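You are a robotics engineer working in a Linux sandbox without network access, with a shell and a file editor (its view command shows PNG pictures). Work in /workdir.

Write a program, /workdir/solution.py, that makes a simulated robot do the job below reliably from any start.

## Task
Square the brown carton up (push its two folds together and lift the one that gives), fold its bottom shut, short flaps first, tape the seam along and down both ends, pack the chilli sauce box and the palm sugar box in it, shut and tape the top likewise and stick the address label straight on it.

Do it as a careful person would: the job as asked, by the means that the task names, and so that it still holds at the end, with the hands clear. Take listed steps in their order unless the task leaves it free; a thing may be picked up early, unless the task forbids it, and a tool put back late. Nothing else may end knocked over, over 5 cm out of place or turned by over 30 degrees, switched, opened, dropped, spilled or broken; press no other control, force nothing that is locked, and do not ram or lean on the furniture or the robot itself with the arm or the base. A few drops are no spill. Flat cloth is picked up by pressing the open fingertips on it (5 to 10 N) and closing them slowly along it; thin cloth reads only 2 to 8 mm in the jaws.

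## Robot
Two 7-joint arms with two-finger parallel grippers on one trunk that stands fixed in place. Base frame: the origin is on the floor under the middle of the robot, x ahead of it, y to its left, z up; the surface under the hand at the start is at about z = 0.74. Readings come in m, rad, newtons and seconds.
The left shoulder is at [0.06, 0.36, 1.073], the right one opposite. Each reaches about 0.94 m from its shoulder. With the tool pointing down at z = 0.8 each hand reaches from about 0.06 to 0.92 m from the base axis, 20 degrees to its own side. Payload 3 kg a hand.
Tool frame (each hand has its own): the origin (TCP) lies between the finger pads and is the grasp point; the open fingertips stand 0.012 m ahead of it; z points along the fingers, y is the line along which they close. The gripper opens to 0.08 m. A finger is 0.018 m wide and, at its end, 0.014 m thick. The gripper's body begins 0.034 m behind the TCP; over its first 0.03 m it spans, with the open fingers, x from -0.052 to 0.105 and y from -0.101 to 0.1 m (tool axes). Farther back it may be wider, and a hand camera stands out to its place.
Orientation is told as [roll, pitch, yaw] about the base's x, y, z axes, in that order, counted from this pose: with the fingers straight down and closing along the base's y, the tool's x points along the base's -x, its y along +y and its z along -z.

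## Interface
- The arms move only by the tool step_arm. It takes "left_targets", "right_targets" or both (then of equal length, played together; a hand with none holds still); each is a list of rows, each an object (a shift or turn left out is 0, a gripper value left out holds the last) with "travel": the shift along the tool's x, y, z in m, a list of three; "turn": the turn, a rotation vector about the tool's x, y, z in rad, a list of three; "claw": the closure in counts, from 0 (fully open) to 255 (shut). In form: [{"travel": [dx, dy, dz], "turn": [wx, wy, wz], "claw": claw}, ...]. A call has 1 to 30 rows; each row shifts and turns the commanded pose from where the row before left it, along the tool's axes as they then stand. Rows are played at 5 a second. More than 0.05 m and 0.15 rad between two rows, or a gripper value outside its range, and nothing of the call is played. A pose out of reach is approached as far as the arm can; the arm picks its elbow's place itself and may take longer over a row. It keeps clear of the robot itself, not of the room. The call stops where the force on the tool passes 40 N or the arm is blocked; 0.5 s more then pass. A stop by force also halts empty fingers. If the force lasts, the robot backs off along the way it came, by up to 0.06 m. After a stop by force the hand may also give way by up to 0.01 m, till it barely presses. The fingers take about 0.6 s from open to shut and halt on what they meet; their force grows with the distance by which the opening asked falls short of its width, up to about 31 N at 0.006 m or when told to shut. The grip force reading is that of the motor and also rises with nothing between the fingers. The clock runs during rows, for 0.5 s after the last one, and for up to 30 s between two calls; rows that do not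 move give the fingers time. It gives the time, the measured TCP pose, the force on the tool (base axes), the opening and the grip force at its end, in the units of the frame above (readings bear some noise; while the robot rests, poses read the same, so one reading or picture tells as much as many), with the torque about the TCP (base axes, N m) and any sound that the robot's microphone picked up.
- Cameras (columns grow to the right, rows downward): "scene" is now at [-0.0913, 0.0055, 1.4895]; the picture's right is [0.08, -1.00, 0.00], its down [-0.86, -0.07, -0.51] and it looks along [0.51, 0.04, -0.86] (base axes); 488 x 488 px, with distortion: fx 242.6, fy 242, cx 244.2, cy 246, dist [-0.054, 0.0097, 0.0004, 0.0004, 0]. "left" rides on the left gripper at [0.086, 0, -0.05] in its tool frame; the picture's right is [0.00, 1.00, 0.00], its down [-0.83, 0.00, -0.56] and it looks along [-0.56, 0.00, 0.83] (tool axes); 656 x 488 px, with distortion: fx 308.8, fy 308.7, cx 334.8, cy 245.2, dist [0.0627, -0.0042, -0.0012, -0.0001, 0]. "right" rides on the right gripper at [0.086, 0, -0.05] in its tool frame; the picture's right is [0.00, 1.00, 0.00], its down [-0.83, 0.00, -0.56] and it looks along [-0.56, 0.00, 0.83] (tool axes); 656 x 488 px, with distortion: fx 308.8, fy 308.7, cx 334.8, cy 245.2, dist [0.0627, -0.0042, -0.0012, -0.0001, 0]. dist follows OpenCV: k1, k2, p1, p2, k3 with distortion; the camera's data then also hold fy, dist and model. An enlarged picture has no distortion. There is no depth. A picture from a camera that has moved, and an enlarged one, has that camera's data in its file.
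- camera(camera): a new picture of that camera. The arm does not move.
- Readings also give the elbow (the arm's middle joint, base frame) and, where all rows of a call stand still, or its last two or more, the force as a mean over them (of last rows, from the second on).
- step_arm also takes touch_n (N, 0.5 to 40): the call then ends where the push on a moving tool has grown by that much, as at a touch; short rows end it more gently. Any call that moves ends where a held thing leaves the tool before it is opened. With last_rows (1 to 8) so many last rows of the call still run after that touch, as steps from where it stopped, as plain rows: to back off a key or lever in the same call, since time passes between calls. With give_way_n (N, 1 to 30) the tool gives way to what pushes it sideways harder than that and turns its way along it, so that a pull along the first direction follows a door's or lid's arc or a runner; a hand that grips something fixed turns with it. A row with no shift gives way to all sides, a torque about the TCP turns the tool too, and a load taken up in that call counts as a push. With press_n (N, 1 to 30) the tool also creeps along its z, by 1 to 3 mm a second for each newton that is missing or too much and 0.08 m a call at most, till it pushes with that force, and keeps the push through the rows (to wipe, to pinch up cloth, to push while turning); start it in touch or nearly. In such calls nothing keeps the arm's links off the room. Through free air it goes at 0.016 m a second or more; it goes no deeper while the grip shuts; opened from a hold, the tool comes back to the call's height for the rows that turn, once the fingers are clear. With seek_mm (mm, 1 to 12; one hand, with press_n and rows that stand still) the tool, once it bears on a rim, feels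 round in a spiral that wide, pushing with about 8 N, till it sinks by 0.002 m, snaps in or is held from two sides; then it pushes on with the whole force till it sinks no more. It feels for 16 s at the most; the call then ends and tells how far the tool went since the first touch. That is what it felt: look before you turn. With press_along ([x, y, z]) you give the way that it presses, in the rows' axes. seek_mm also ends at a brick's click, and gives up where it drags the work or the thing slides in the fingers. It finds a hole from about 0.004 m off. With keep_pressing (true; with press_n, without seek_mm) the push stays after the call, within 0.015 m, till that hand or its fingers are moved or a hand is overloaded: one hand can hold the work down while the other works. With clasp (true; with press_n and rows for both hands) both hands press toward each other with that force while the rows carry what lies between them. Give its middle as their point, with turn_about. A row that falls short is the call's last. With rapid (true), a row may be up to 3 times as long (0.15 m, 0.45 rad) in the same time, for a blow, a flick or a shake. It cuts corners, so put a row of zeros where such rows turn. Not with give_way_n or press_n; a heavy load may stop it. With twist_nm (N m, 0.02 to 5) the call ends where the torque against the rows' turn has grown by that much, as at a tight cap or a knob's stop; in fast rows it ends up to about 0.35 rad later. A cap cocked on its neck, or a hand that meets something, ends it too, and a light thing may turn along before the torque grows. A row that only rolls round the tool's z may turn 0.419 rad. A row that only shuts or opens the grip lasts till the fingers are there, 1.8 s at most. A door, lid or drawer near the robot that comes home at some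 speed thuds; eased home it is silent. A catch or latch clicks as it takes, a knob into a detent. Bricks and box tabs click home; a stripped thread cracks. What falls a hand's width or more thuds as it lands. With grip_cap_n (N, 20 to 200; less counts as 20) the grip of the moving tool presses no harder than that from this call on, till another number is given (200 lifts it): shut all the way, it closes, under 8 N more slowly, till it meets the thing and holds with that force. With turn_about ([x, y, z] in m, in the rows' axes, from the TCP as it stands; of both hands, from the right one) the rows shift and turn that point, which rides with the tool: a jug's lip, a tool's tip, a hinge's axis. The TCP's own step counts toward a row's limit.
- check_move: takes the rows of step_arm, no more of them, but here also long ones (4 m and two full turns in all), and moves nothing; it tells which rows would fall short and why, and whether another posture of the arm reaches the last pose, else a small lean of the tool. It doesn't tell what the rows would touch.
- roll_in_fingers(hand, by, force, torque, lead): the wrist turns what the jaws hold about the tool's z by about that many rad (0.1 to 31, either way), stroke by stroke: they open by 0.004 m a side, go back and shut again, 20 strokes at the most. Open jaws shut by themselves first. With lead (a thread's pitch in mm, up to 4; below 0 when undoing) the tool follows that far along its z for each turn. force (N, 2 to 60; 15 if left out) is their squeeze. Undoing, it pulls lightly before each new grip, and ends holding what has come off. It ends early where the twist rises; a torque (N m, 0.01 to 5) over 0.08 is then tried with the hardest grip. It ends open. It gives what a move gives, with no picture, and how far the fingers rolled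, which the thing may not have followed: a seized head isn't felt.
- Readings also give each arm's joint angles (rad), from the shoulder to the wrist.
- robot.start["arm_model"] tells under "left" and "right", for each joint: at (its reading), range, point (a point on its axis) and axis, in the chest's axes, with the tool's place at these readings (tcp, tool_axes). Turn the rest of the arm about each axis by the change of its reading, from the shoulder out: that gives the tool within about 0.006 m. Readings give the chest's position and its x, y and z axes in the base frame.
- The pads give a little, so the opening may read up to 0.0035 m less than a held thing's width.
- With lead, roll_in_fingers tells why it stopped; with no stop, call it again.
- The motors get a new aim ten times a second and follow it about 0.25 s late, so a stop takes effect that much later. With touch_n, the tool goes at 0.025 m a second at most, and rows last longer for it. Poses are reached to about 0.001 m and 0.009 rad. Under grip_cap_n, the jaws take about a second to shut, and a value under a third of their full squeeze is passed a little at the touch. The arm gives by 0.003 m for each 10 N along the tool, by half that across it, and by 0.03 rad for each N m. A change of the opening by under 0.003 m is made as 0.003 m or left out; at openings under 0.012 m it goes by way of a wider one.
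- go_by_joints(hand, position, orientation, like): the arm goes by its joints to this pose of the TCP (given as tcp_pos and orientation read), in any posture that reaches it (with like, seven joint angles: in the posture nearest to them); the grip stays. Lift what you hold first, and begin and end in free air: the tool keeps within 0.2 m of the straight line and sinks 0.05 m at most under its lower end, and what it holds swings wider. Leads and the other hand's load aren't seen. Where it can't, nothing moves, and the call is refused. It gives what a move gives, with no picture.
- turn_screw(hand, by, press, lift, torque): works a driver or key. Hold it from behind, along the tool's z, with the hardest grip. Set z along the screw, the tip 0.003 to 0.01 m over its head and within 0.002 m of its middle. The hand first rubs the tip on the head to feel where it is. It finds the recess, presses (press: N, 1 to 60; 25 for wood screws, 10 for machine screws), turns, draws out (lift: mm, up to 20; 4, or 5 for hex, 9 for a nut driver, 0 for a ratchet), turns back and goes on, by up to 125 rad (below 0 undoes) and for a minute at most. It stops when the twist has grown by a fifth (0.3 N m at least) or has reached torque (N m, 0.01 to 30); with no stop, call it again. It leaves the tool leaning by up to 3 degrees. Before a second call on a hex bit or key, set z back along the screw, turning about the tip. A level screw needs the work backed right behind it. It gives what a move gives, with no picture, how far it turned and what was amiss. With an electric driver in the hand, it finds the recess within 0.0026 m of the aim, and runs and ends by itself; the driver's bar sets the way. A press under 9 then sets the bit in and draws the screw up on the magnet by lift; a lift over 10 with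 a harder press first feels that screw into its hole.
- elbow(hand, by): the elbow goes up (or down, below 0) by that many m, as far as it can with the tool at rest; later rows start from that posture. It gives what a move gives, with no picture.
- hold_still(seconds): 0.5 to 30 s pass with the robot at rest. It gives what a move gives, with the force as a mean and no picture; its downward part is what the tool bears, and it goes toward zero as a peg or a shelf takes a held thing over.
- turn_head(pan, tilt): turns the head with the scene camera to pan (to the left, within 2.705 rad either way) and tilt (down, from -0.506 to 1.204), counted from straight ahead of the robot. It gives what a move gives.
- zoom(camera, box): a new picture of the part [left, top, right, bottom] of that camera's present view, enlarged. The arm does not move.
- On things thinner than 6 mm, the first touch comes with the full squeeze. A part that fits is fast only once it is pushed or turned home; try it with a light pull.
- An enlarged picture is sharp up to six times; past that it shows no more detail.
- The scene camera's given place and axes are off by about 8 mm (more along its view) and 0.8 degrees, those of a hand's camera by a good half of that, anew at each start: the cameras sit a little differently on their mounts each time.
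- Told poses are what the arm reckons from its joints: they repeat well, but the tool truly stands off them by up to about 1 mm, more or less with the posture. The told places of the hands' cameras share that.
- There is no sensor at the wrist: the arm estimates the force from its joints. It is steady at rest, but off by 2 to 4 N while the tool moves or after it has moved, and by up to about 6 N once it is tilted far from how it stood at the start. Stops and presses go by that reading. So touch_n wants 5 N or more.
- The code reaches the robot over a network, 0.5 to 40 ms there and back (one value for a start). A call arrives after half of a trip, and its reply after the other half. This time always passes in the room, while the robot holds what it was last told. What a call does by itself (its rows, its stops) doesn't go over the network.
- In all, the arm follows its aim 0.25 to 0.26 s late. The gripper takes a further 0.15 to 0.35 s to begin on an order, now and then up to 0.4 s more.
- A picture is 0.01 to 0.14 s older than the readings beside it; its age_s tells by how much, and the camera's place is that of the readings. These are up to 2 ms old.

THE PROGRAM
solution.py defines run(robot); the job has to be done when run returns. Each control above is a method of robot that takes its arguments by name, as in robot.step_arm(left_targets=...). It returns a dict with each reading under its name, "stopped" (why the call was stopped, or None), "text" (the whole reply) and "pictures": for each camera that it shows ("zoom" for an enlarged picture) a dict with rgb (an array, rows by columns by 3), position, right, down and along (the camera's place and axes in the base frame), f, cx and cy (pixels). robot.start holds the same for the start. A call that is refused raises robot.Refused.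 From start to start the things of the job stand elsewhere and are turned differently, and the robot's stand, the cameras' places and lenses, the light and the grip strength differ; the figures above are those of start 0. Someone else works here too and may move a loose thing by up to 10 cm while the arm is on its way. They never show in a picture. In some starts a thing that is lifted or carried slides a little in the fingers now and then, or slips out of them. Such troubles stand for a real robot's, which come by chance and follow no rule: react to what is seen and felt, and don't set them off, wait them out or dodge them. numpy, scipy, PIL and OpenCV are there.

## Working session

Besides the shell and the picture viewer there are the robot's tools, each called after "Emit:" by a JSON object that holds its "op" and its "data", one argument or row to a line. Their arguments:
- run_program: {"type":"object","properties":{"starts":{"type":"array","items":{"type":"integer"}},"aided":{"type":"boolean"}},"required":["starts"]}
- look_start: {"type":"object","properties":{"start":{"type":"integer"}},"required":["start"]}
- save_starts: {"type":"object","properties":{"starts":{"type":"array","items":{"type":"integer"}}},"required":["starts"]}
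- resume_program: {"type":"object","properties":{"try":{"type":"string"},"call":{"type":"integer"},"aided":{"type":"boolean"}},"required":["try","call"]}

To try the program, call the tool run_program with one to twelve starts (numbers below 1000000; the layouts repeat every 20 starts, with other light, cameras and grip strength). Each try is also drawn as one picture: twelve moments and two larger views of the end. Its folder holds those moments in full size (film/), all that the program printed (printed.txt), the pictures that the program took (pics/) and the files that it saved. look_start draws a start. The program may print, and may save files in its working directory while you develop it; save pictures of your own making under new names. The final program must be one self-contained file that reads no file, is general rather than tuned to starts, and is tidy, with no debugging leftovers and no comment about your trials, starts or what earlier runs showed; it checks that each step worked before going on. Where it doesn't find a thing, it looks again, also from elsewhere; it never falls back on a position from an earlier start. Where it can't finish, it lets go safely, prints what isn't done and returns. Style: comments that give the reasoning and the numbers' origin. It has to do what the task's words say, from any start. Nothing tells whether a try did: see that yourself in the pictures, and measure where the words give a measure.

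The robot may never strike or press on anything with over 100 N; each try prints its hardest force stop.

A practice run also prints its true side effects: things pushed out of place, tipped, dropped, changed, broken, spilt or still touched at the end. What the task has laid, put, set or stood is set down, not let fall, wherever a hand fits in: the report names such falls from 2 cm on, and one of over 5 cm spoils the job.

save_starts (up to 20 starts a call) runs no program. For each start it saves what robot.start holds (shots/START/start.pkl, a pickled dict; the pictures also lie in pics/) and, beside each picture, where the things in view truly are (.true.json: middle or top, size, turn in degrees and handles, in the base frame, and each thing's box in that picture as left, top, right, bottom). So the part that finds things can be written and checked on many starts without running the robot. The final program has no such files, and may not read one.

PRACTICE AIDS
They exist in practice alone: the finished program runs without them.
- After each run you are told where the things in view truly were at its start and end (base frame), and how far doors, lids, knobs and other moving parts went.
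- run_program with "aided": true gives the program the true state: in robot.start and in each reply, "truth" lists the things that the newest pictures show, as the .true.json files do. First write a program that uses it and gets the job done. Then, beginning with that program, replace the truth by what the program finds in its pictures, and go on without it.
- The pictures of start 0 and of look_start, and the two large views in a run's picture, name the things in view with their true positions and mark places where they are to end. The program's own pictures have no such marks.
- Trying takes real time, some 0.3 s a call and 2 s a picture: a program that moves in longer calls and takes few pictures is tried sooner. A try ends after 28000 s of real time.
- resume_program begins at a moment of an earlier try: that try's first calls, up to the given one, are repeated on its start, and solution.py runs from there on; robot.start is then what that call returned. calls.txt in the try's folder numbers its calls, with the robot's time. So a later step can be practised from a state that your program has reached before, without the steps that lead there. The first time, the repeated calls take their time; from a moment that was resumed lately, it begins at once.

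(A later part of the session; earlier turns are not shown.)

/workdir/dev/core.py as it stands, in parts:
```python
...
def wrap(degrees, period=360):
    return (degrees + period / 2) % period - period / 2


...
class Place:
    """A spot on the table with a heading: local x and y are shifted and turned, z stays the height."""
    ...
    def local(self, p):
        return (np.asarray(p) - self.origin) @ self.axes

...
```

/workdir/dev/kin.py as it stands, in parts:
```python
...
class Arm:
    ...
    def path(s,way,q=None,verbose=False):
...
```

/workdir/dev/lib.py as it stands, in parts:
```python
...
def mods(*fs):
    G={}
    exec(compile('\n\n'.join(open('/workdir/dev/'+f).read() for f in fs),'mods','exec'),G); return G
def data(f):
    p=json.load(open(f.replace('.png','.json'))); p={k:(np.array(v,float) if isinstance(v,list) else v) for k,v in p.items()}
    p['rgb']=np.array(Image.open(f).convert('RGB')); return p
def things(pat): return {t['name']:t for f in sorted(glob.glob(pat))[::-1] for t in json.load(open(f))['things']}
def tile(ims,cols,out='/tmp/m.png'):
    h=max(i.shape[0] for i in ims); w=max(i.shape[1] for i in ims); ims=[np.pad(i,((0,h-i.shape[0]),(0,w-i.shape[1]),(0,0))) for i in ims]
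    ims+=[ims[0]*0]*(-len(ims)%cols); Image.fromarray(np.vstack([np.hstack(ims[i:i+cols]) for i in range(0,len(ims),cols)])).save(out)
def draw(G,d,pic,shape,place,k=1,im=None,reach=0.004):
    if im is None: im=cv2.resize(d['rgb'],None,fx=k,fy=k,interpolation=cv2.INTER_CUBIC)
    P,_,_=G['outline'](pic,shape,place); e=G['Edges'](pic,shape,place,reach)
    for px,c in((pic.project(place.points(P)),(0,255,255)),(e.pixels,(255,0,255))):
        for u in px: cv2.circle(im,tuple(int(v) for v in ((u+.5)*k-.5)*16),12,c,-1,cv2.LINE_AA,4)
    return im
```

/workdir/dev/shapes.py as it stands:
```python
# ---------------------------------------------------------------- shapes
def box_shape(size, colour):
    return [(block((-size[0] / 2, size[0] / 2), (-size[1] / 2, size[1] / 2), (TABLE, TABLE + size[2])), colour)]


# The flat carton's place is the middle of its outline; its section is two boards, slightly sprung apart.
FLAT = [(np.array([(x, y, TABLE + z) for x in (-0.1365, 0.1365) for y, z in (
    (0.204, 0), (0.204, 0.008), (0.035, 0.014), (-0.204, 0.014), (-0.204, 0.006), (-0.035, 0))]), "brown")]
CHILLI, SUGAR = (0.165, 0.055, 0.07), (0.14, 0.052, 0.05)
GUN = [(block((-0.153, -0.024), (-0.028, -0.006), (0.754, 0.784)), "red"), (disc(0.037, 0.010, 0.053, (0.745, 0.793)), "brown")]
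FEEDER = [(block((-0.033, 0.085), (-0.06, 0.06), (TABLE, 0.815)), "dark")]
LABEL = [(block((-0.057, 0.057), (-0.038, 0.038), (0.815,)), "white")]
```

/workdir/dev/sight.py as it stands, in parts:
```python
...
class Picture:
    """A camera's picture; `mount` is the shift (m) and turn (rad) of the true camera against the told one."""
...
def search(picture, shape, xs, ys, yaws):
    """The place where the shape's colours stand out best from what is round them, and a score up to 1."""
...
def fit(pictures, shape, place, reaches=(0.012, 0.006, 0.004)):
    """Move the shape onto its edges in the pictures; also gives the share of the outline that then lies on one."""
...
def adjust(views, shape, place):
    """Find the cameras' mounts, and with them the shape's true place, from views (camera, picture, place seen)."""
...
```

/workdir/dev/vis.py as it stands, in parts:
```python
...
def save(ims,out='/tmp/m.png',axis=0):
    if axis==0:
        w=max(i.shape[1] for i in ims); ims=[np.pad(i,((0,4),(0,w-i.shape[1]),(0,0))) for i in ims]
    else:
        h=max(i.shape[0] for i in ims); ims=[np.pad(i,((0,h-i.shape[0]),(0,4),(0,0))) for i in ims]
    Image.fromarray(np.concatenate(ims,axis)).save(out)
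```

Emit:
{"op": "run_program", "data": {
  "starts": [100,104,106,110,117,119]
}}

```text
start 100: the program ran to its end; ended at 14 s after 13 calls; force stops 0; side effects: none; picture: runs/076_start100/film.png
truly, at the start (base frame, m): brown carton middle [0.43, -0.038, 0.742], turned -68.0 degrees; chilli sauce box middle [0.462, 0.19, 0.775], turned 8.0 degrees; brown carton inside top [0.388, -0.054, 0.828], turned -68.0 degrees; palm sugar box middle [0.472, 0.337, 0.765], turned -175.0 degrees; address label middle [0.647, 0.199, 0.815], turned -116.0 degrees; brown carton back top flap middle [0.58, -0.16, 0.752], turned to 0.0 degrees (shut 90.0, open 0.0); brown carton back wall middle [0.493, -0.195, 0.752], turned to 178.0 degrees (shut 90.0, open 0.0); brown carton front top flap middle [0.517, -0.002, 0.742], turned to 0.0 degrees (shut 90.0, open 0.0); brown carton left top flap middle [0.5, 0.029, 0.749], turned to 0.0 degrees (shut 90.0, open 0.0); brown carton left wall middle [0.417, -0.005, 0.749], turned to 2.0 degrees (shut 90.0, open 0.0); brown carton back bottom flap middle [0.407, -0.23, 0.752], turned to 0.0 degrees (shut 90.0, open 0.0); leaflet middle [0.78, -0.174, 0.873], turned -93.0 degrees; brown carton front bottom flap middle [0.343, -0.073, 0.742], turned to 0.0 degrees (shut 90.0, open 0.0); brown carton left bottom flap middle [0.333, -0.039, 0.749], turned to 0.0 degrees (shut 90.0, open 0.0); label feeder middle [0.67, 0.187, 0.777], turned -116.0 degrees; jar lid middle [0.565, 0.67, 0.755], turned -90.0 degrees
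truly, at the end (base frame, m): brown carton middle [0.43, -0.038, 0.742], turned -68.0 degrees; chilli sauce box middle [0.462, 0.19, 0.775], turned 8.0 degrees; brown carton inside top [0.388, -0.054, 0.828], turned -68.0 degrees; palm sugar box middle [0.472, 0.337, 0.765], turned -175.0 degrees; address label middle [0.647, 0.199, 0.815], turned -116.0 degrees; brown carton left bottom flap middle [0.333, -0.039, 0.749], turned to 0.0 degrees (shut 90.0, open 0.0); brown carton right bottom flap middle [0.423, -0.261, 0.745], turned to -0.0 degrees (shut 90.0, open 0.0); brown carton back bottom flap middle [0.407, -0.23, 0.752], turned to 0.0 degrees (shut 90.0, open 0.0); brown carton front bottom flap middle [0.343, -0.073, 0.742], turned to 0.0 degrees (shut 90.0, open 0.0); brown carton left wall middle [0.417, -0.005, 0.749], turned to 2.0 degrees (shut 90.0, open 0.0); brown carton back wall middle [0.493, -0.195, 0.752], turned to 178.0 degrees (shut 90.0, open 0.0); red tape gun middle [0.589, -0.509, 0.769], turned 16.0 degrees; brown carton left top flap middle [0.5, 0.029, 0.749], turned to 0.0 degrees (shut 90.0, open 0.0); brown carton back top flap middle [0.58, -0.16, 0.752], turned to 0.0 degrees (shut 90.0, open 0.0); brown carton front top flap middle [0.517, -0.002, 0.742], turned to 0.0 degrees (shut 90.0, open 0.0); leaflet middle [0.78, -0.174, 0.873], turned -93.0 degrees
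truly, parts that move: brown carton back top flap turns from 90 (shut) to 0 (open) degrees: 0 at the start, 0 to 0 on the way, 0 at the end; brown carton back wall turns from 90 (shut) to 0 (open) degrees: 178 at the start, 178 to 178 on the way, 178 at the end; brown carton front top flap turns from 90 (shut) to 0 (open) degrees: 0 at the start, 0 to 0 on the way, 0 at the end; brown carton left top flap turns from 90 (shut) to 0 (open) degrees: 0 at the start, 0 to 0 on the way, 0 at the end; brown carton left wall turns from 90 (shut) to 0 (open) degrees: 2 at the start, 2 to 2 on the way, 2 at the end; brown carton back bottom flap turns from 90 (shut) to 0 (open) degrees: 0 at the start, 0 to 0 on the way, 0 at the end; brown carton front bottom flap turns from 90 (shut) to 0 (open) degrees: 0 at the start, 0 to 0 on the way, 0 at the end; brown carton left bottom flap turns from 90 (shut) to 0 (open) degrees: 0 at the start, 0 to 0 on the way, 0 at the end
0.9138465 (0.4600, -0.1160, 24.0 deg)
left q [ 0.48 -0.19  0.29  2.41  0.08  0.92 -0.44] elbow [0.07 0.33 1.4 ]
right q [ 0.3  -0.15 -0.1   2.38 -0.02  0.91 -1.78] elbow [ 0.09 -0.36  1.4 ]

start 104: the program ran to its end; ended at 14 s after 13 calls; force stops 0; side effects: none; picture: runs/076_start104/film.png
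truly, at the start (base frame, m): brown carton middle [0.605, -0.145, 0.742], turned -90.0 degrees; chilli sauce box middle [0.504, 0.037, 0.775], turned -7.0 degrees; brown carton inside top [0.56, -0.145, 0.828], turned -90.0 degrees; palm sugar box middle [0.49, 0.192, 0.765], turned -154.0 degrees; address label middle [0.725, 0.105, 0.815], turned -90.0 degrees; label feeder middle [0.751, 0.105, 0.777], turned -90.0 degrees; brown carton back wall middle [0.605, -0.315, 0.752], turned to 178.0 degrees (shut 90.0, open 0.0); brown carton back bottom flap middle [0.511, -0.315, 0.752], turned to 0.0 degrees (shut 90.0, open 0.0); brown carton back top flap middle [0.699, -0.315, 0.752], turned to 0.0 degrees (shut 90.0, open 0.0); brown carton front bottom flap middle [0.511, -0.145, 0.742], turned to 0.0 degrees (shut 90.0, open 0.0); brown carton left wall middle [0.605, -0.11, 0.749], turned to 2.0 degrees (shut 90.0, open 0.0); red tape gun middle [0.624, -0.571, 0.769], turned 10.0 degrees; brown carton left bottom flap middle [0.515, -0.11, 0.749], turned to 0.0 degrees (shut 90.0, open 0.0); brown carton front top flap middle [0.699, -0.145, 0.742], turned to 0.0 degrees (shut 90.0, open 0.0); brown carton left top flap middle [0.695, -0.11, 0.749], turned to 0.0 degrees (shut 90.0, open 0.0)
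truly, at the end (base frame, m): brown carton middle [0.605, -0.145, 0.742], turned -90.0 degrees; chilli sauce box middle [0.504, 0.037, 0.775], turned -7.0 degrees; brown carton inside top [0.56, -0.145, 0.828], turned -90.0 degrees; palm sugar box middle [0.49, 0.192, 0.765], turned -154.0 degrees; address label middle [0.725, 0.105, 0.815], turned -90.0 degrees; brown carton left bottom flap middle [0.515, -0.11, 0.749], turned to 0.0 degrees (shut 90.0, open 0.0); brown carton right bottom flap middle [0.515, -0.35, 0.745], turned to -0.0 degrees (shut 90.0, open 0.0); brown carton back bottom flap middle [0.511, -0.315, 0.752], turned to 0.0 degrees (shut 90.0, open 0.0); brown carton left wall middle [0.605, -0.11, 0.749], turned to 2.0 degrees (shut 90.0, open 0.0); brown carton back wall middle [0.605, -0.315, 0.752], turned to 178.0 degrees (shut 90.0, open 0.0); brown carton front bottom flap middle [0.511, -0.145, 0.742], turned to 0.0 degrees (shut 90.0, open 0.0); red tape gun middle [0.624, -0.571, 0.769], turned 10.0 degrees; brown carton left top flap middle [0.695, -0.11, 0.749], turned to 0.0 degrees (shut 90.0, open 0.0); brown carton back top flap middle [0.699, -0.315, 0.752], turned to 0.0 degrees (shut 90.0, open 0.0); brown carton front top flap middle [0.699, -0.145, 0.742], turned to 0.0 degrees (shut 90.0, open 0.0); label feeder middle [0.751, 0.105, 0.777], turned -90.0 degrees
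truly, parts that move: brown carton back wall turns from 90 (shut) to 0 (open) degrees: 178 at the start, 178 to 178 on the way, 178 at the end; brown carton back bottom flap turns from 90 (shut) to 0 (open) degrees: 0 at the start, 0 to 0 on the way, 0 at the end; brown carton back top flap turns from 90 (shut) to 0 (open) degrees: 0 at the start, 0 to 0 on the way, 0 at the end; brown carton front bottom flap turns from 90 (shut) to 0 (open) degrees: 0 at the start, 0 to 0 on the way, 0 at the end; brown carton left wall turns from 90 (shut) to 0 (open) degrees: 2 at the start, 2 to 2 on the way, 2 at the end; brown carton left bottom flap turns from 90 (shut) to 0 (open) degrees: 0 at the start, 0 to 0 on the way, 0 at the end; brown carton front top flap turns from 90 (shut) to 0 (open) degrees: 0 at the start, 0 to 0 on the way, 0 at the end; brown carton left top flap turns from 90 (shut) to 0 (open) degrees: 0 at the start, 0 to 0 on the way, 0 at the end
0.8971711 (0.6400, -0.2240, 0.0 deg)
left q [ 0.44  0.59  0.25  1.38 -0.15  1.2  -0.86] elbow [0.27 0.24 1.29]
right q [ 0.06  0.15 -0.11  2.02  0.02  0.98 -1.64] elbow [ 0.19 -0.36  1.37]

start 106: the program ran to its end; ended at 10 s after 8 calls; force stops 0; side effects: none; picture: runs/076_start106/film.png
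truly, at the start (base frame, m): brown carton middle [0.711, -0.214, 0.742], turned -113.0 degrees; chilli sauce box middle [0.718, -0.005, 0.775], turned -163.0 degrees; brown carton inside top [0.67, -0.197, 0.828], turned -113.0 degrees; palm sugar box middle [0.581, 0.215, 0.765], turned 112.0 degrees; address label middle [0.756, 0.176, 0.815], turned -122.0 degrees; label feeder middle [0.778, 0.162, 0.777], turned -122.0 degrees; brown carton back bottom flap middle [0.558, -0.333, 0.752], turned to 0.0 degrees (shut 90.0, open 0.0); brown carton back wall middle [0.644, -0.37, 0.752], turned to 178.0 degrees (shut 90.0, open 0.0); brown carton front bottom flap middle [0.625, -0.177, 0.742], turned to 0.0 degrees (shut 90.0, open 0.0); brown carton left bottom flap middle [0.642, -0.146, 0.749], turned to 0.0 degrees (shut 90.0, open 0.0); brown carton left wall middle [0.725, -0.182, 0.749], turned to 2.0 degrees (shut 90.0, open 0.0); brown carton back top flap middle [0.73, -0.407, 0.752], turned to 0.0 degrees (shut 90.0, open 0.0)
truly, at the end (base frame, m): brown carton middle [0.711, -0.214, 0.742], turned -113.0 degrees; chilli sauce box middle [0.718, -0.005, 0.775], turned -163.0 degrees; brown carton inside top [0.67, -0.197, 0.828], turned -113.0 degrees; palm sugar box middle [0.581, 0.215, 0.765], turned 112.0 degrees; address label middle [0.756, 0.176, 0.815], turned -122.0 degrees; brown carton right wall middle [0.63, -0.403, 0.745], turned to 2.0 degrees (shut 90.0, open 0.0); brown carton back wall middle [0.644, -0.37, 0.752], turned to 178.0 degrees (shut 90.0, open 0.0); brown carton left bottom flap middle [0.642, -0.146, 0.749], turned to 0.0 degrees (shut 90.0, open 0.0); brown carton left wall middle [0.725, -0.182, 0.749], turned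 to 2.0 degrees (shut 90.0, open 0.0); brown carton right bottom flap middle [0.547, -0.367, 0.745], turned to -0.0 degrees (shut 90.0, open 0.0); brown carton back bottom flap middle [0.558, -0.333, 0.752], turned to 0.0 degrees (shut 90.0, open 0.0); brown carton right top flap middle [0.713, -0.438, 0.745], turned to -0.0 degrees (shut 90.0, open 0.0); brown carton back top flap middle [0.73, -0.407, 0.752], turned to 0.0 degrees (shut 90.0, open 0.0); brown carton front bottom flap middle [0.625, -0.177, 0.742], turned to 0.0 degrees (shut 90.0, open 0.0); brown carton left top flap middle [0.808, -0.218, 0.749], turned to 0.0 degrees (shut 90.0, open 0.0); red tape gun middle [0.755, -0.577, 0.769], turned 11.0 degrees
truly, parts that move: brown carton back bottom flap turns from 90 (shut) to 0 (open) degrees: 0 at the start, 0 to 0 on the way, 0 at the end; brown carton back wall turns from 90 (shut) to 0 (open) degrees: 178 at the start, 178 to 178 on the way, 178 at the end; brown carton front bottom flap turns from 90 (shut) to 0 (open) degrees: 0 at the start, 0 to 0 on the way, 0 at the end; brown carton left bottom flap turns from 90 (shut) to 0 (open) degrees: 0 at the start, 0 to 0 on the way, 0 at the end; brown carton left wall turns from 90 (shut) to 0 (open) degrees: 2 at the start, 2 to 2 on the way, 2 at the end; brown carton back top flap turns from 90 (shut) to 0 (open) degrees: 0 at the start, 0 to 0 on the way, 0 at the end; brown carton right bottom flap turns from 90 (shut) to 0 (open) degrees: -0 at the start, -0 to -0 on the way, -0 at the end; brown carton left top flap turns from 90 (shut) to 0 (open) degrees: 0 at the start, 0 to 0 on the way, 0 at the end
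0.9257485 (0.6800, -0.2920, -24.0 deg)
TROUBLE left hand out of reach, approached as far as the arm can: row 14 (row 14: the arm is stretched; short by 0.028 m and 0.087 rad) [('job', 637), ('move', 157)]
 l:[ 0.709 -0.089  1.027] F[0.4 1.1 0.7] w0.08 r:[ 0.603 -0.445  1.024] F[-1.1  0.  -0.1] w0.08
left q [ 0.55  1.14  0.23  0.38 -0.2   1.62 -1.13] elbow [0.32 0.18 1.13]
right q [ 0.    0.05 -0.16  2.13  0.    0.95 -1.23] elbow [ 0.16 -0.37  1.38]

start 110: the program ran to its end; ended at 13 s after 13 calls; force stops 0; side effects: none; picture: runs/076_start110/film.png
truly, at the start (base frame, m): brown carton middle [0.605, -0.245, 0.742], turned -90.0 degrees; chilli sauce box middle [0.55, -0.04, 0.775], turned 2.0 degrees; brown carton inside top [0.56, -0.245, 0.828], turned -90.0 degrees; palm sugar box middle [0.616, 0.131, 0.765], turned -1.0 degrees; address label middle [0.725, 0.005, 0.815], turned -90.0 degrees; label feeder middle [0.751, 0.005, 0.777], turned -90.0 degrees; brown carton back bottom flap middle [0.511, -0.415, 0.752], turned to 0.0 degrees (shut 90.0, open 0.0); brown carton back wall middle [0.605, -0.415, 0.752], turned to 178.0 degrees (shut 90.0, open 0.0); brown carton front bottom flap middle [0.511, -0.245, 0.742], turned to 0.0 degrees (shut 90.0, open 0.0); brown carton left bottom flap middle [0.515, -0.21, 0.749], turned to 0.0 degrees (shut 90.0, open 0.0); brown carton back top flap middle [0.699, -0.415, 0.752], turned to 0.0 degrees (shut 90.0, open 0.0); brown carton left wall middle [0.605, -0.21, 0.749], turned to 2.0 degrees (shut 90.0, open 0.0); brown carton left top flap middle [0.695, -0.21, 0.749], turned to 0.0 degrees (shut 90.0, open 0.0); brown carton front top flap middle [0.699, -0.245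, 0.742], turned to 0.0 degrees (shut 90.0, open 0.0)
truly, at the end (base frame, m): brown carton middle [0.605, -0.245, 0.742], turned -90.0 degrees; chilli sauce box middle [0.55, -0.04, 0.775], turned 2.0 degrees; brown carton inside top [0.56, -0.245, 0.828], turned -90.0 degrees; palm sugar box middle [0.616, 0.131, 0.765], turned -1.0 degrees; address label middle [0.725, 0.005, 0.815], turned -90.0 degrees; brown carton left bottom flap middle [0.515, -0.21, 0.749], turned to 0.0 degrees (shut 90.0, open 0.0); brown carton right bottom flap middle [0.515, -0.45, 0.745], turned to -0.0 degrees (shut 90.0, open 0.0); brown carton back bottom flap middle [0.511, -0.415, 0.752], turned to 0.0 degrees (shut 90.0, open 0.0); brown carton left wall middle [0.605, -0.21, 0.749], turned to 2.0 degrees (shut 90.0, open 0.0); brown carton front bottom flap middle [0.511, -0.245, 0.742], turned to 0.0 degrees (shut 90.0, open 0.0); brown carton back wall middle [0.605, -0.415, 0.752], turned to 178.0 degrees (shut 90.0, open 0.0); red tape gun middle [0.624, -0.671, 0.769], turned 10.0 degrees; brown carton left top flap middle [0.695, -0.21, 0.749], turned to 0.0 degrees (shut 90.0, open 0.0); brown carton back top flap middle [0.699, -0.415, 0.752], turned to 0.0 degrees (shut 90.0, open 0.0); brown carton front top flap middle [0.699, -0.245, 0.742], turned to 0.0 degrees (shut 90.0, open 0.0); label feeder middle [0.751, 0.005, 0.777], turned -90.0 degrees
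truly, parts that move: brown carton back bottom flap turns from 90 (shut) to 0 (open) degrees: 0 at the start, 0 to 0 on the way, 0 at the end; brown carton back wall turns from 90 (shut) to 0 (open) degrees: 178 at the start, 178 to 178 on the way, 178 at the end; brown carton front bottom flap turns from 90 (shut) to 0 (open) degrees: 0 at the start, 0 to 0 on the way, 0 at the end; brown carton left bottom flap turns from 90 (shut) to 0 (open) degrees: 0 at the start, 0 to 0 on the way, 0 at the end; brown carton back top flap turns from 90 (shut) to 0 (open) degrees: 0 at the start, 0 to 0 on the way, 0 at the end; brown carton left wall turns from 90 (shut) to 0 (open) degrees: 2 at the start, 2 to 2 on the way, 2 at the end; brown carton left top flap turns from 90 (shut) to 0 (open) degrees: 0 at the start, 0 to 0 on the way, 0 at the end; brown carton front top flap turns from 90 (shut) to 0 (open) degrees: 0 at the start, 0 to 0 on the way, 0 at the end
0.95778155 (0.6200, -0.3240, 0.0 deg)
left q [ 0.56  0.83  0.34  0.99 -0.25  1.36 -0.73] elbow [0.29 0.18 1.23]
right q [-0.02  0.13 -0.21  2.04  0.03  0.97 -1.81] elbow [ 0.18 -0.38  1.38]

start 117: the program ran to its end; ended at 13 s after 13 calls; force stops 0; side effects: none; picture: runs/076_start117/film.png
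truly, at the start (base frame, m): brown carton middle [0.567, -0.235, 0.742], turned -76.0 degrees; chilli sauce box middle [0.446, 0.065, 0.775], turned 100.0 degrees; brown carton inside top [0.524, -0.245, 0.828], turned -76.0 degrees; palm sugar box middle [0.64, 0.181, 0.765], turned 26.0 degrees; address label middle [0.64, 0.007, 0.815], turned -73.0 degrees; brown carton back bottom flap middle [0.516, -0.422, 0.752], turned to 0.0 degrees (shut 90.0, open 0.0); brown carton back wall middle [0.607, -0.4, 0.752], turned to 178.0 degrees (shut 90.0, open 0.0); brown carton front bottom flap middle [0.476, -0.257, 0.742], turned to 0.0 degrees (shut 90.0, open 0.0); brown carton left bottom flap middle [0.472, -0.222, 0.749], turned to 0.0 degrees (shut 90.0, open 0.0); brown carton left wall middle [0.559, -0.201, 0.749], turned to 2.0 degrees (shut 90.0, open 0.0); label feeder middle [0.665, 0.015, 0.777], turned -73.0 degrees; brown carton back top flap middle [0.698, -0.378, 0.752], turned to 0.0 degrees (shut 90.0, open 0.0); brown carton front top flap middle [0.658, -0.213, 0.742], turned to 0.0 degrees (shut 90.0, open 0.0); brown carton left top flap middle [0.646, -0.18, 0.749], turned to 0.0 degrees (shut 90.0, open 0.0); red tape gun middle [0.574, -0.645, 0.769], turned -8.0 degrees; jar lid middle [0.615, 0.47, 0.755], turned -90.0 degrees
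truly, at the end (base frame, m): brown carton middle [0.567, -0.235, 0.742], turned -76.0 degrees; chilli sauce box middle [0.446, 0.065, 0.775], turned 100.0 degrees; brown carton inside top [0.524, -0.245, 0.828], turned -76.0 degrees; palm sugar box middle [0.64, 0.181, 0.765], turned 26.0 degrees; address label middle [0.64, 0.007, 0.815], turned -73.0 degrees; brown carton left bottom flap middle [0.472, -0.222, 0.749], turned to 0.0 degrees (shut 90.0, open 0.0); brown carton right bottom flap middle [0.528, -0.455, 0.745], turned to -0.0 degrees (shut 90.0, open 0.0); red tape gun middle [0.574, -0.645, 0.769], turned -8.0 degrees; brown carton back bottom flap middle [0.516, -0.422, 0.752], turned to 0.0 degrees (shut 90.0, open 0.0); brown carton front bottom flap middle [0.476, -0.257, 0.742], turned to 0.0 degrees (shut 90.0, open 0.0); brown carton left wall middle [0.559, -0.201, 0.749], turned to 2.0 degrees (shut 90.0, open 0.0); brown carton back wall middle [0.607, -0.4, 0.752], turned to 178.0 degrees (shut 90.0, open 0.0); brown carton left top flap middle [0.646, -0.18, 0.749], turned to 0.0 degrees (shut 90.0, open 0.0); brown carton back top flap middle [0.698, -0.378, 0.752], turned to 0.0 degrees (shut 90.0, open 0.0); brown carton front top flap middle [0.658, -0.213, 0.742], turned to 0.0 degrees (shut 90.0, open 0.0); label feeder middle [0.665, 0.015, 0.777], turned -73.0 degrees
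truly, parts that move: brown carton back bottom flap turns from 90 (shut) to 0 (open) degrees: 0 at the start, 0 to 0 on the way, 0 at the end; brown carton back wall turns from 90 (shut) to 0 (open) degrees: 178 at the start, 178 to 178 on the way, 178 at the end; brown carton front bottom flap turns from 90 (shut) to 0 (open) degrees: 0 at the start, 0 to 0 on the way, 0 at the end; brown carton left bottom flap turns from 90 (shut) to 0 (open) degrees: 0 at the start, 0 to 0 on the way, 0 at the end; brown carton left wall turns from 90 (shut) to 0 (open) degrees: 2 at the start, 2 to 2 on the way, 2 at the end; brown carton back top flap turns from 90 (shut) to 0 (open) degrees: 0 at the start, 0 to 0 on the way, 0 at the end; brown carton front top flap turns from 90 (shut) to 0 (open) degrees: 0 at the start, 0 to 0 on the way, 0 at the end; brown carton left top flap turns from 90 (shut) to 0 (open) degrees: 0 at the start, 0 to 0 on the way, 0 at the end
0.9482093 (0.5800, -0.3160, 15.0 deg)
left q [ 0.56  0.56  0.34  1.44 -0.18  1.18 -0.39] elbow [0.24 0.21 1.3 ]
right q [ 0.03  0.13 -0.24  2.04  0.04  0.97 -2.06] elbow [ 0.18 -0.38  1.38]

start 119: the program ran to its end; ended at 13 s after 13 calls; force stops 0; side effects: none; picture: runs/076_start119/film.png
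truly, at the start (base frame, m): brown carton middle [0.515, -0.264, 0.742], turned -78.0 degrees; chilli sauce box middle [0.398, -0.048, 0.775], turned -36.0 degrees; brown carton inside top [0.471, -0.273, 0.828], turned -78.0 degrees; palm sugar box middle [0.468, 0.145, 0.765], turned -18.0 degrees; address label middle [0.556, 0.016, 0.815], turned -86.0 degrees; label feeder middle [0.582, 0.018, 0.777], turned -86.0 degrees; brown carton back bottom flap middle [0.457, -0.449, 0.752], turned to 0.0 degrees (shut 90.0, open 0.0); brown carton front bottom flap middle [0.423, -0.283, 0.742], turned to 0.0 degrees (shut 90.0, open 0.0); brown carton left bottom flap middle [0.42, -0.248, 0.749], turned to 0.0 degrees (shut 90.0, open 0.0); brown carton back wall middle [0.549, -0.43, 0.752], turned to 178.0 degrees (shut 90.0, open 0.0); brown carton left wall middle [0.508, -0.229, 0.749], turned to 2.0 degrees (shut 90.0, open 0.0); brown carton back top flap middle [0.641, -0.411, 0.752], turned to 0.0 degrees (shut 90.0, open 0.0); brown carton front top flap middle [0.607, -0.245, 0.742], turned to 0.0 degrees (shut 90.0, open 0.0); brown carton left top flap middle [0.596, -0.211, 0.749], turned to 0.0 degrees (shut 90.0, open 0.0); red tape gun middle [0.522, -0.624, 0.769], turned 13.0 degrees
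truly, at the end (base frame, m): brown carton middle [0.515, -0.264, 0.742], turned -78.0 degrees; chilli sauce box middle [0.398, -0.048, 0.775], turned -36.0 degrees; brown carton inside top [0.471, -0.273, 0.828], turned -78.0 degrees; palm sugar box middle [0.468, 0.145, 0.765], turned -18.0 degrees; address label middle [0.556, 0.016, 0.815], turned -86.0 degrees; red tape gun middle [0.522, -0.624, 0.769], turned 13.0 degrees; brown carton left bottom flap middle [0.42, -0.248, 0.749], turned to 0.0 degrees (shut 90.0, open 0.0); brown carton right bottom flap middle [0.468, -0.483, 0.745], turned to -0.0 degrees (shut 90.0, open 0.0); brown carton back bottom flap middle [0.457, -0.449, 0.752], turned to 0.0 degrees (shut 90.0, open 0.0); brown carton front bottom flap middle [0.423, -0.283, 0.742], turned to 0.0 degrees (shut 90.0, open 0.0); brown carton back wall middle [0.549, -0.43, 0.752], turned to 178.0 degrees (shut 90.0, open 0.0); brown carton left wall middle [0.508, -0.229, 0.749], turned to 2.0 degrees (shut 90.0, open 0.0); brown carton back top flap middle [0.641, -0.411, 0.752], turned to 0.0 degrees (shut 90.0, open 0.0); brown carton left top flap middle [0.596, -0.211, 0.749], turned to 0.0 degrees (shut 90.0, open 0.0); brown carton front top flap middle [0.607, -0.245, 0.742], turned to 0.0 degrees (shut 90.0, open 0.0); label feeder middle [0.582, 0.018, 0.777], turned -86.0 degrees
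truly, parts that move: brown carton back bottom flap turns from 90 (shut) to 0 (open) degrees: 0 at the start, 0 to 0 on the way, 0 at the end; brown carton front bottom flap turns from 90 (shut) to 0 (open) degrees: 0 at the start, 0 to 0 on the way, 0 at the end; brown carton left bottom flap turns from 90 (shut) to 0 (open) degrees: 0 at the start, 0 to 0 on the way, 0 at the end; brown carton back wall turns from 90 (shut) to 0 (open) degrees: 178 at the start, 178 to 178 on the way, 178 at the end; brown carton left wall turns from 90 (shut) to 0 (open) degrees: 2 at the start, 2 to 2 on the way, 2 at the end; brown carton back top flap turns from 90 (shut) to 0 (open) degrees: 0 at the start, 0 to 0 on the way, 0 at the end; brown carton front top flap turns from 90 (shut) to 0 (open) degrees: 0 at the start, 0 to 0 on the way, 0 at the end; brown carton left top flap turns from 90 (shut) to 0 (open) degrees: 0 at the start, 0 to 0 on the way, 0 at the end
0.8681981 (0.5200, -0.3400, 15.0 deg)
left q [ 0.56  0.5   0.44  1.55 -0.23  1.13 -0.26] elbow [0.23 0.22 1.31]
right q [ 0.05 -0.02 -0.32  2.23 -0.02  0.93 -2.09] elbow [ 0.13 -0.38  1.39]
```

```bash
cd /workdir; rm -f /tmp/m.png; cat > /tmp/t.py <<'EOF'
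import sys; sys.path.insert(0,'/workdir/dev')
from lib import *
G=mods('core.py','sight.py','shapes.py'); globals().update(G); np.set_printoptions(precision=1,suppress=True,linewidth=200)
ims=[]
for n in (100,104,110,117,119):
    fs=sorted(glob.glob(f'/workdir/runs/076_start{n}/pics/*.png'))[3:]; T=things(f'/workdir/shots/{n%20}/pics/*.true.json')
    M={c:np.zeros(6) for c in('scene','left','right')}; D=[data(f) for f in fs]; cams=[f.split('_')[-1][:-4].replace('zoom','scene') for f in fs]
    pics=[Picture(d,M[c]) for d,c in zip(D,cams)]; t0=time.time()
    s,P=search(pics[0],FLAT,(0.3,0.9),(-0.6,0.3),range(-45,46,3)); views=[]
    for c,p in list(zip(cams,pics))[1:]:
        s,Q=search(p,FLAT,P.origin[0]+np.array([-.05,.05]),P.origin[1]+np.array([-.05,.05]),P.yaw+np.arange(-3,4,3)); Q,q=fit([p],FLAT,Q); views.append((c,p,Q)); print('   ',c,'%.2f %.2f'%(s,q),Q,end='')
    P,q=adjust(views,FLAT,P); t=T['brown carton']; Q=Place(*t['centre'][:2],t['yaw']+90)
    print('\n',n,'q %.2f'%q,'local',Q.local(P.origin)[:2]*1000,'yaw %.2f'%(P.yaw-Q.yaw),{c:np.r_[m[:3]*1000,np.degrees(m[3:])] for c,m in M.items()},'%.1fs'%(time.time()-t0))
    for name,sh,yaws in(('chilli sauce box',box_shape(CHILLI,'red'),range(0,180,5)),('palm sugar box',box_shape(SUGAR,'yellow'),range(0,180,5))):
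        s,B=search(pics[0],sh,(0.3,0.9),(-0.4,0.42),yaws); B,q=fit(pics[:1],sh,B); t=T[name]; print('     ',name,'%.2f %.2f'%(s,q),(B.origin[:2]-t['centre'][:2])*1000,'%.1f'%wrap(B.yaw-t['yaw'],180),end='')
    print()
    if n==104: ims=[draw(G,d,p,FLAT,P) for d,p in zip(D,pics)]
tile(ims,2)
EOF
python3 /tmp/t.py
```

```text
    scene 0.94 0.85 (0.4618, -0.1181, 22.5 deg)    left 0.98 0.76 (0.4505, -0.1205, 22.4 deg)    right 0.93 0.46 (0.4645, -0.1252, 23.5 deg)    left 0.92 0.75 (0.4630, -0.1270, 22.1 deg)    right 0.90 0.36 (0.4516, -0.1380, 23.7 deg)
 100 q 0.79 local [ -1.9 -86.3] yaw -0.26 {'scene': array([ 11.4, -10.9,  -8.6,  -0.6,  -0.6,   1. ]), 'left': array([ 7.1,  5. , -4.3,  0.5,  0.4,  0.2]), 'right': array([ 1. ,  1.6, -1.6, -0.9,  0.2,  0.8])} 0.7s
      chilli sauce box 0.88 0.44 [9.4 5.4] -0.3      palm sugar box 0.86 0.81 [12.   6.7] -0.4
    scene 0.92 0.40 (0.6324, -0.2211, -0.4 deg)    left 0.97 0.51 (0.6055, -0.2253, 1.1 deg)    right 0.98 0.70 (0.6113, -0.2296, -0.8 deg)    left 0.92 0.43 (0.6026, -0.2298, -0.2 deg)    right 0.95 0.89 (0.6067, -0.2346, 0.0 deg)
 104 q 0.80 local [ -0.  -84.4] yaw -0.13 {'scene': array([17.8, 11.7,  1.9, -0.5, -0.3, -0.2]), 'left': array([-1.3,  6.7, -5.8,  0.1,  0.1,  0.2]), 'right': array([ 5.9, -9. ,  1.7, -1. ,  0. ,  0.2])} 0.7s
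      chilli sauce box 0.89 0.69 [3.6 2.3] 0.1      palm sugar box 0.95 0.75 [5.1 0.6] 0.0
    scene 0.92 0.83 (0.6185, -0.3253, -0.1 deg)    left 0.94 0.73 (0.5984, -0.3347, 0.7 deg)    right 0.85 0.60 (0.6000, -0.3308, -0.0 deg)    left 0.89 0.80 (0.6086, -0.3359, 0.4 deg)    right 0.92 0.89 (0.6000, -0.3267, 0.3 deg)
 110 q 0.76 local [ -1.3 -84.5] yaw -0.07 {'scene': array([18.6,  4.7, -5. , -0.3, -0.6, -0. ]), 'left': array([ 2.3,  2.4, -5.7,  0.7,  0.3,  0.6]), 'right': array([-2. , -5.6,  4.5, -0.9, -0.1,  0.4])} 0.7s
      chilli sauce box 0.88 0.58 [4.6 7.6] 1.2      palm sugar box 0.71 0.57 [11.7  9.7] 0.5
    scene 0.96 0.44 (0.5802, -0.3169, 13.3 deg)    left 0.98 0.65 (0.5892, -0.3247, 13.8 deg)    right 0.94 0.53 (0.5883, -0.3225, 14.6 deg)    left 0.97 0.81 (0.5932, -0.3190, 14.0 deg)    right 0.93 0.51 (0.5875, -0.3243, 13.8 deg)
 117 q 0.77 local [ -1.3 -86.2] yaw -0.29 {'scene': array([  3.8,  -9.3, -18.1,  -0.2,  -0.4,  -0.1]), 'left': array([-0.6, -1.5, -5.4,  0.3,  0.1,  0.3]), 'right': array([ 1.5, -4.2, -3.1, -0.9,  0.1,  0.2])} 0.7s
      chilli sauce box 0.87 0.51 [-5.4  1.9] -1.2      palm sugar box 0.93 0.92 [9. 7.] 0.9
    scene 0.88 0.42 (0.5262, -0.3427, 12.1 deg)    left 0.93 0.67 (0.5350, -0.3465, 11.4 deg)    right 0.91 0.53 (0.5363, -0.3536, 11.5 deg)    left 0.93 0.87 (0.5314, -0.3450, 11.7 deg)    right 0.89 0.46 (0.5370, -0.3585, 11.2 deg)
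 119 q 0.73 local [ -0.4 -84.9] yaw -0.65 {'scene': array([ -5.2, -11.1, -25.8,   0.2,   0.4,   0.7]), 'left': array([-2. ,  3.2,  0.5,  0.3, -0.2,  0.1]), 'right': array([-0.7, -7.3, -4.7, -1. ,  0.4,  0.3])} 0.7s
      chilli sauce box 0.92 0.78 [10.5  4.6] -0.9      palm sugar box 0.79 0.57 [13.9  9.2] -2.0
```

View /tmp/m.png

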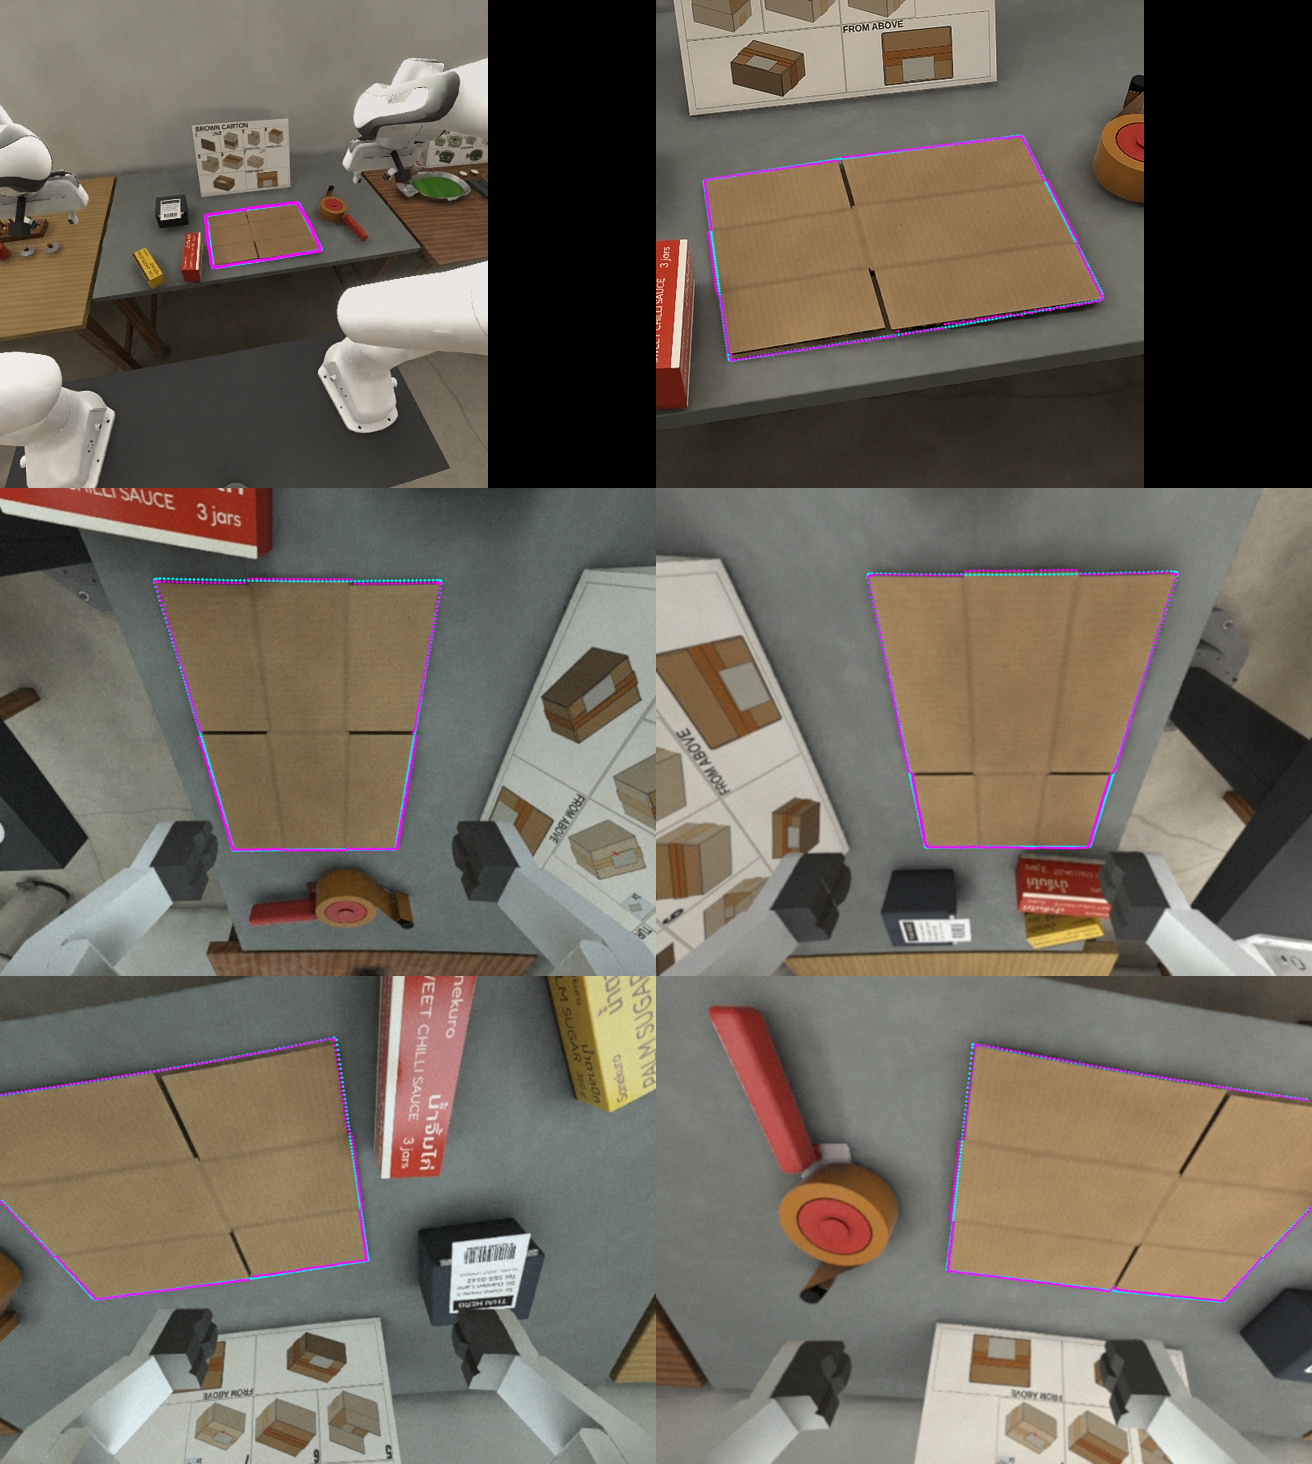

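```bash
cd /workdir; rm -f /tmp/m.png; cat > /tmp/t2.py <<'EOF'
import sys; sys.path.insert(0,'/workdir/dev')
from lib import *
G=mods('core.py','sight.py','shapes.py'); globals().update(G); np.set_printoptions(precision=1,suppress=True,linewidth=200)
T=things('/workdir/shots/4/pics/*.true.json')
for k,t in T.items():
    if 'carton' in k or 'gun' in k: print(k,t['centre'],t['size'],t.get('foot_top_z'))
fs=sorted(glob.glob(f'/workdir/runs/076_start104/pics/*.png'))[3:]
d=data(fs[1]); a=cv2.resize(d['rgb'][270:380,40:470],None,fx=3,fy=3,interpolation=cv2.INTER_CUBIC)
d=data(fs[4]); b=cv2.resize(d['rgb'][50:160,0:430],None,fx=3,fy=3,interpolation=cv2.INTER_CUBIC)
d=data(fs[5]); c=cv2.resize(d['rgb'][20:330,30:330],None,fx=2,fy=2,interpolation=cv2.INTER_CUBIC)
Image.fromarray(np.vstack([a,b,np.pad(c,((0,0),(0,690),(0,0)))])).save('/tmp/m.png')
EOF
python3 /tmp/t2.py
```

```text
brown carton [0.605, -0.145, 0.742] [0.24, 0.101, 0.004] [0.74, 0.743]Traceback (most recent call last):
  File "/tmp/t2.py", line 6, in <module>
    if 'carton' in k or 'gun' in k: print(k,t['centre'],t['size'],t.get('foot_top_z'))
                                            ~^^^^^^^^^^
KeyError: 'centre'
```

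View /tmp/m.png

```text
The path /tmp/m.png does not exist. Please provide a valid path.
```

```bash
cd /workdir; sed -i "s/print(k,t\['centre'\],t\['size'\],t.get('foot_top_z'))/print(k,t.get('centre'),t.get('size'),t.get('foot_top_z'))/" /tmp/t2.py; python3 /tmp/t2.py
```

```text
brown carton [0.605, -0.145, 0.742] [0.24, 0.101, 0.004] [0.74, 0.743]
brown carton inside None [0.228, 0.158] None
brown carton back bottom flap [0.511, -0.315, 0.752] None None
brown carton back wall [0.605, -0.315, 0.752] None None
brown carton front bottom flap [0.511, -0.145, 0.742] None None
brown carton left bottom flap [0.515, -0.11, 0.749] None None
brown carton left wall [0.605, -0.11, 0.749] None None
brown carton back top flap [0.699, -0.315, 0.752] None None
brown carton front top flap [0.699, -0.145, 0.742] None None
brown carton left top flap [0.695, -0.11, 0.749] None None
red tape gun [0.624, -0.571, 0.769] [0.307, 0.125, 0.058] [0.74, 0.798]
```

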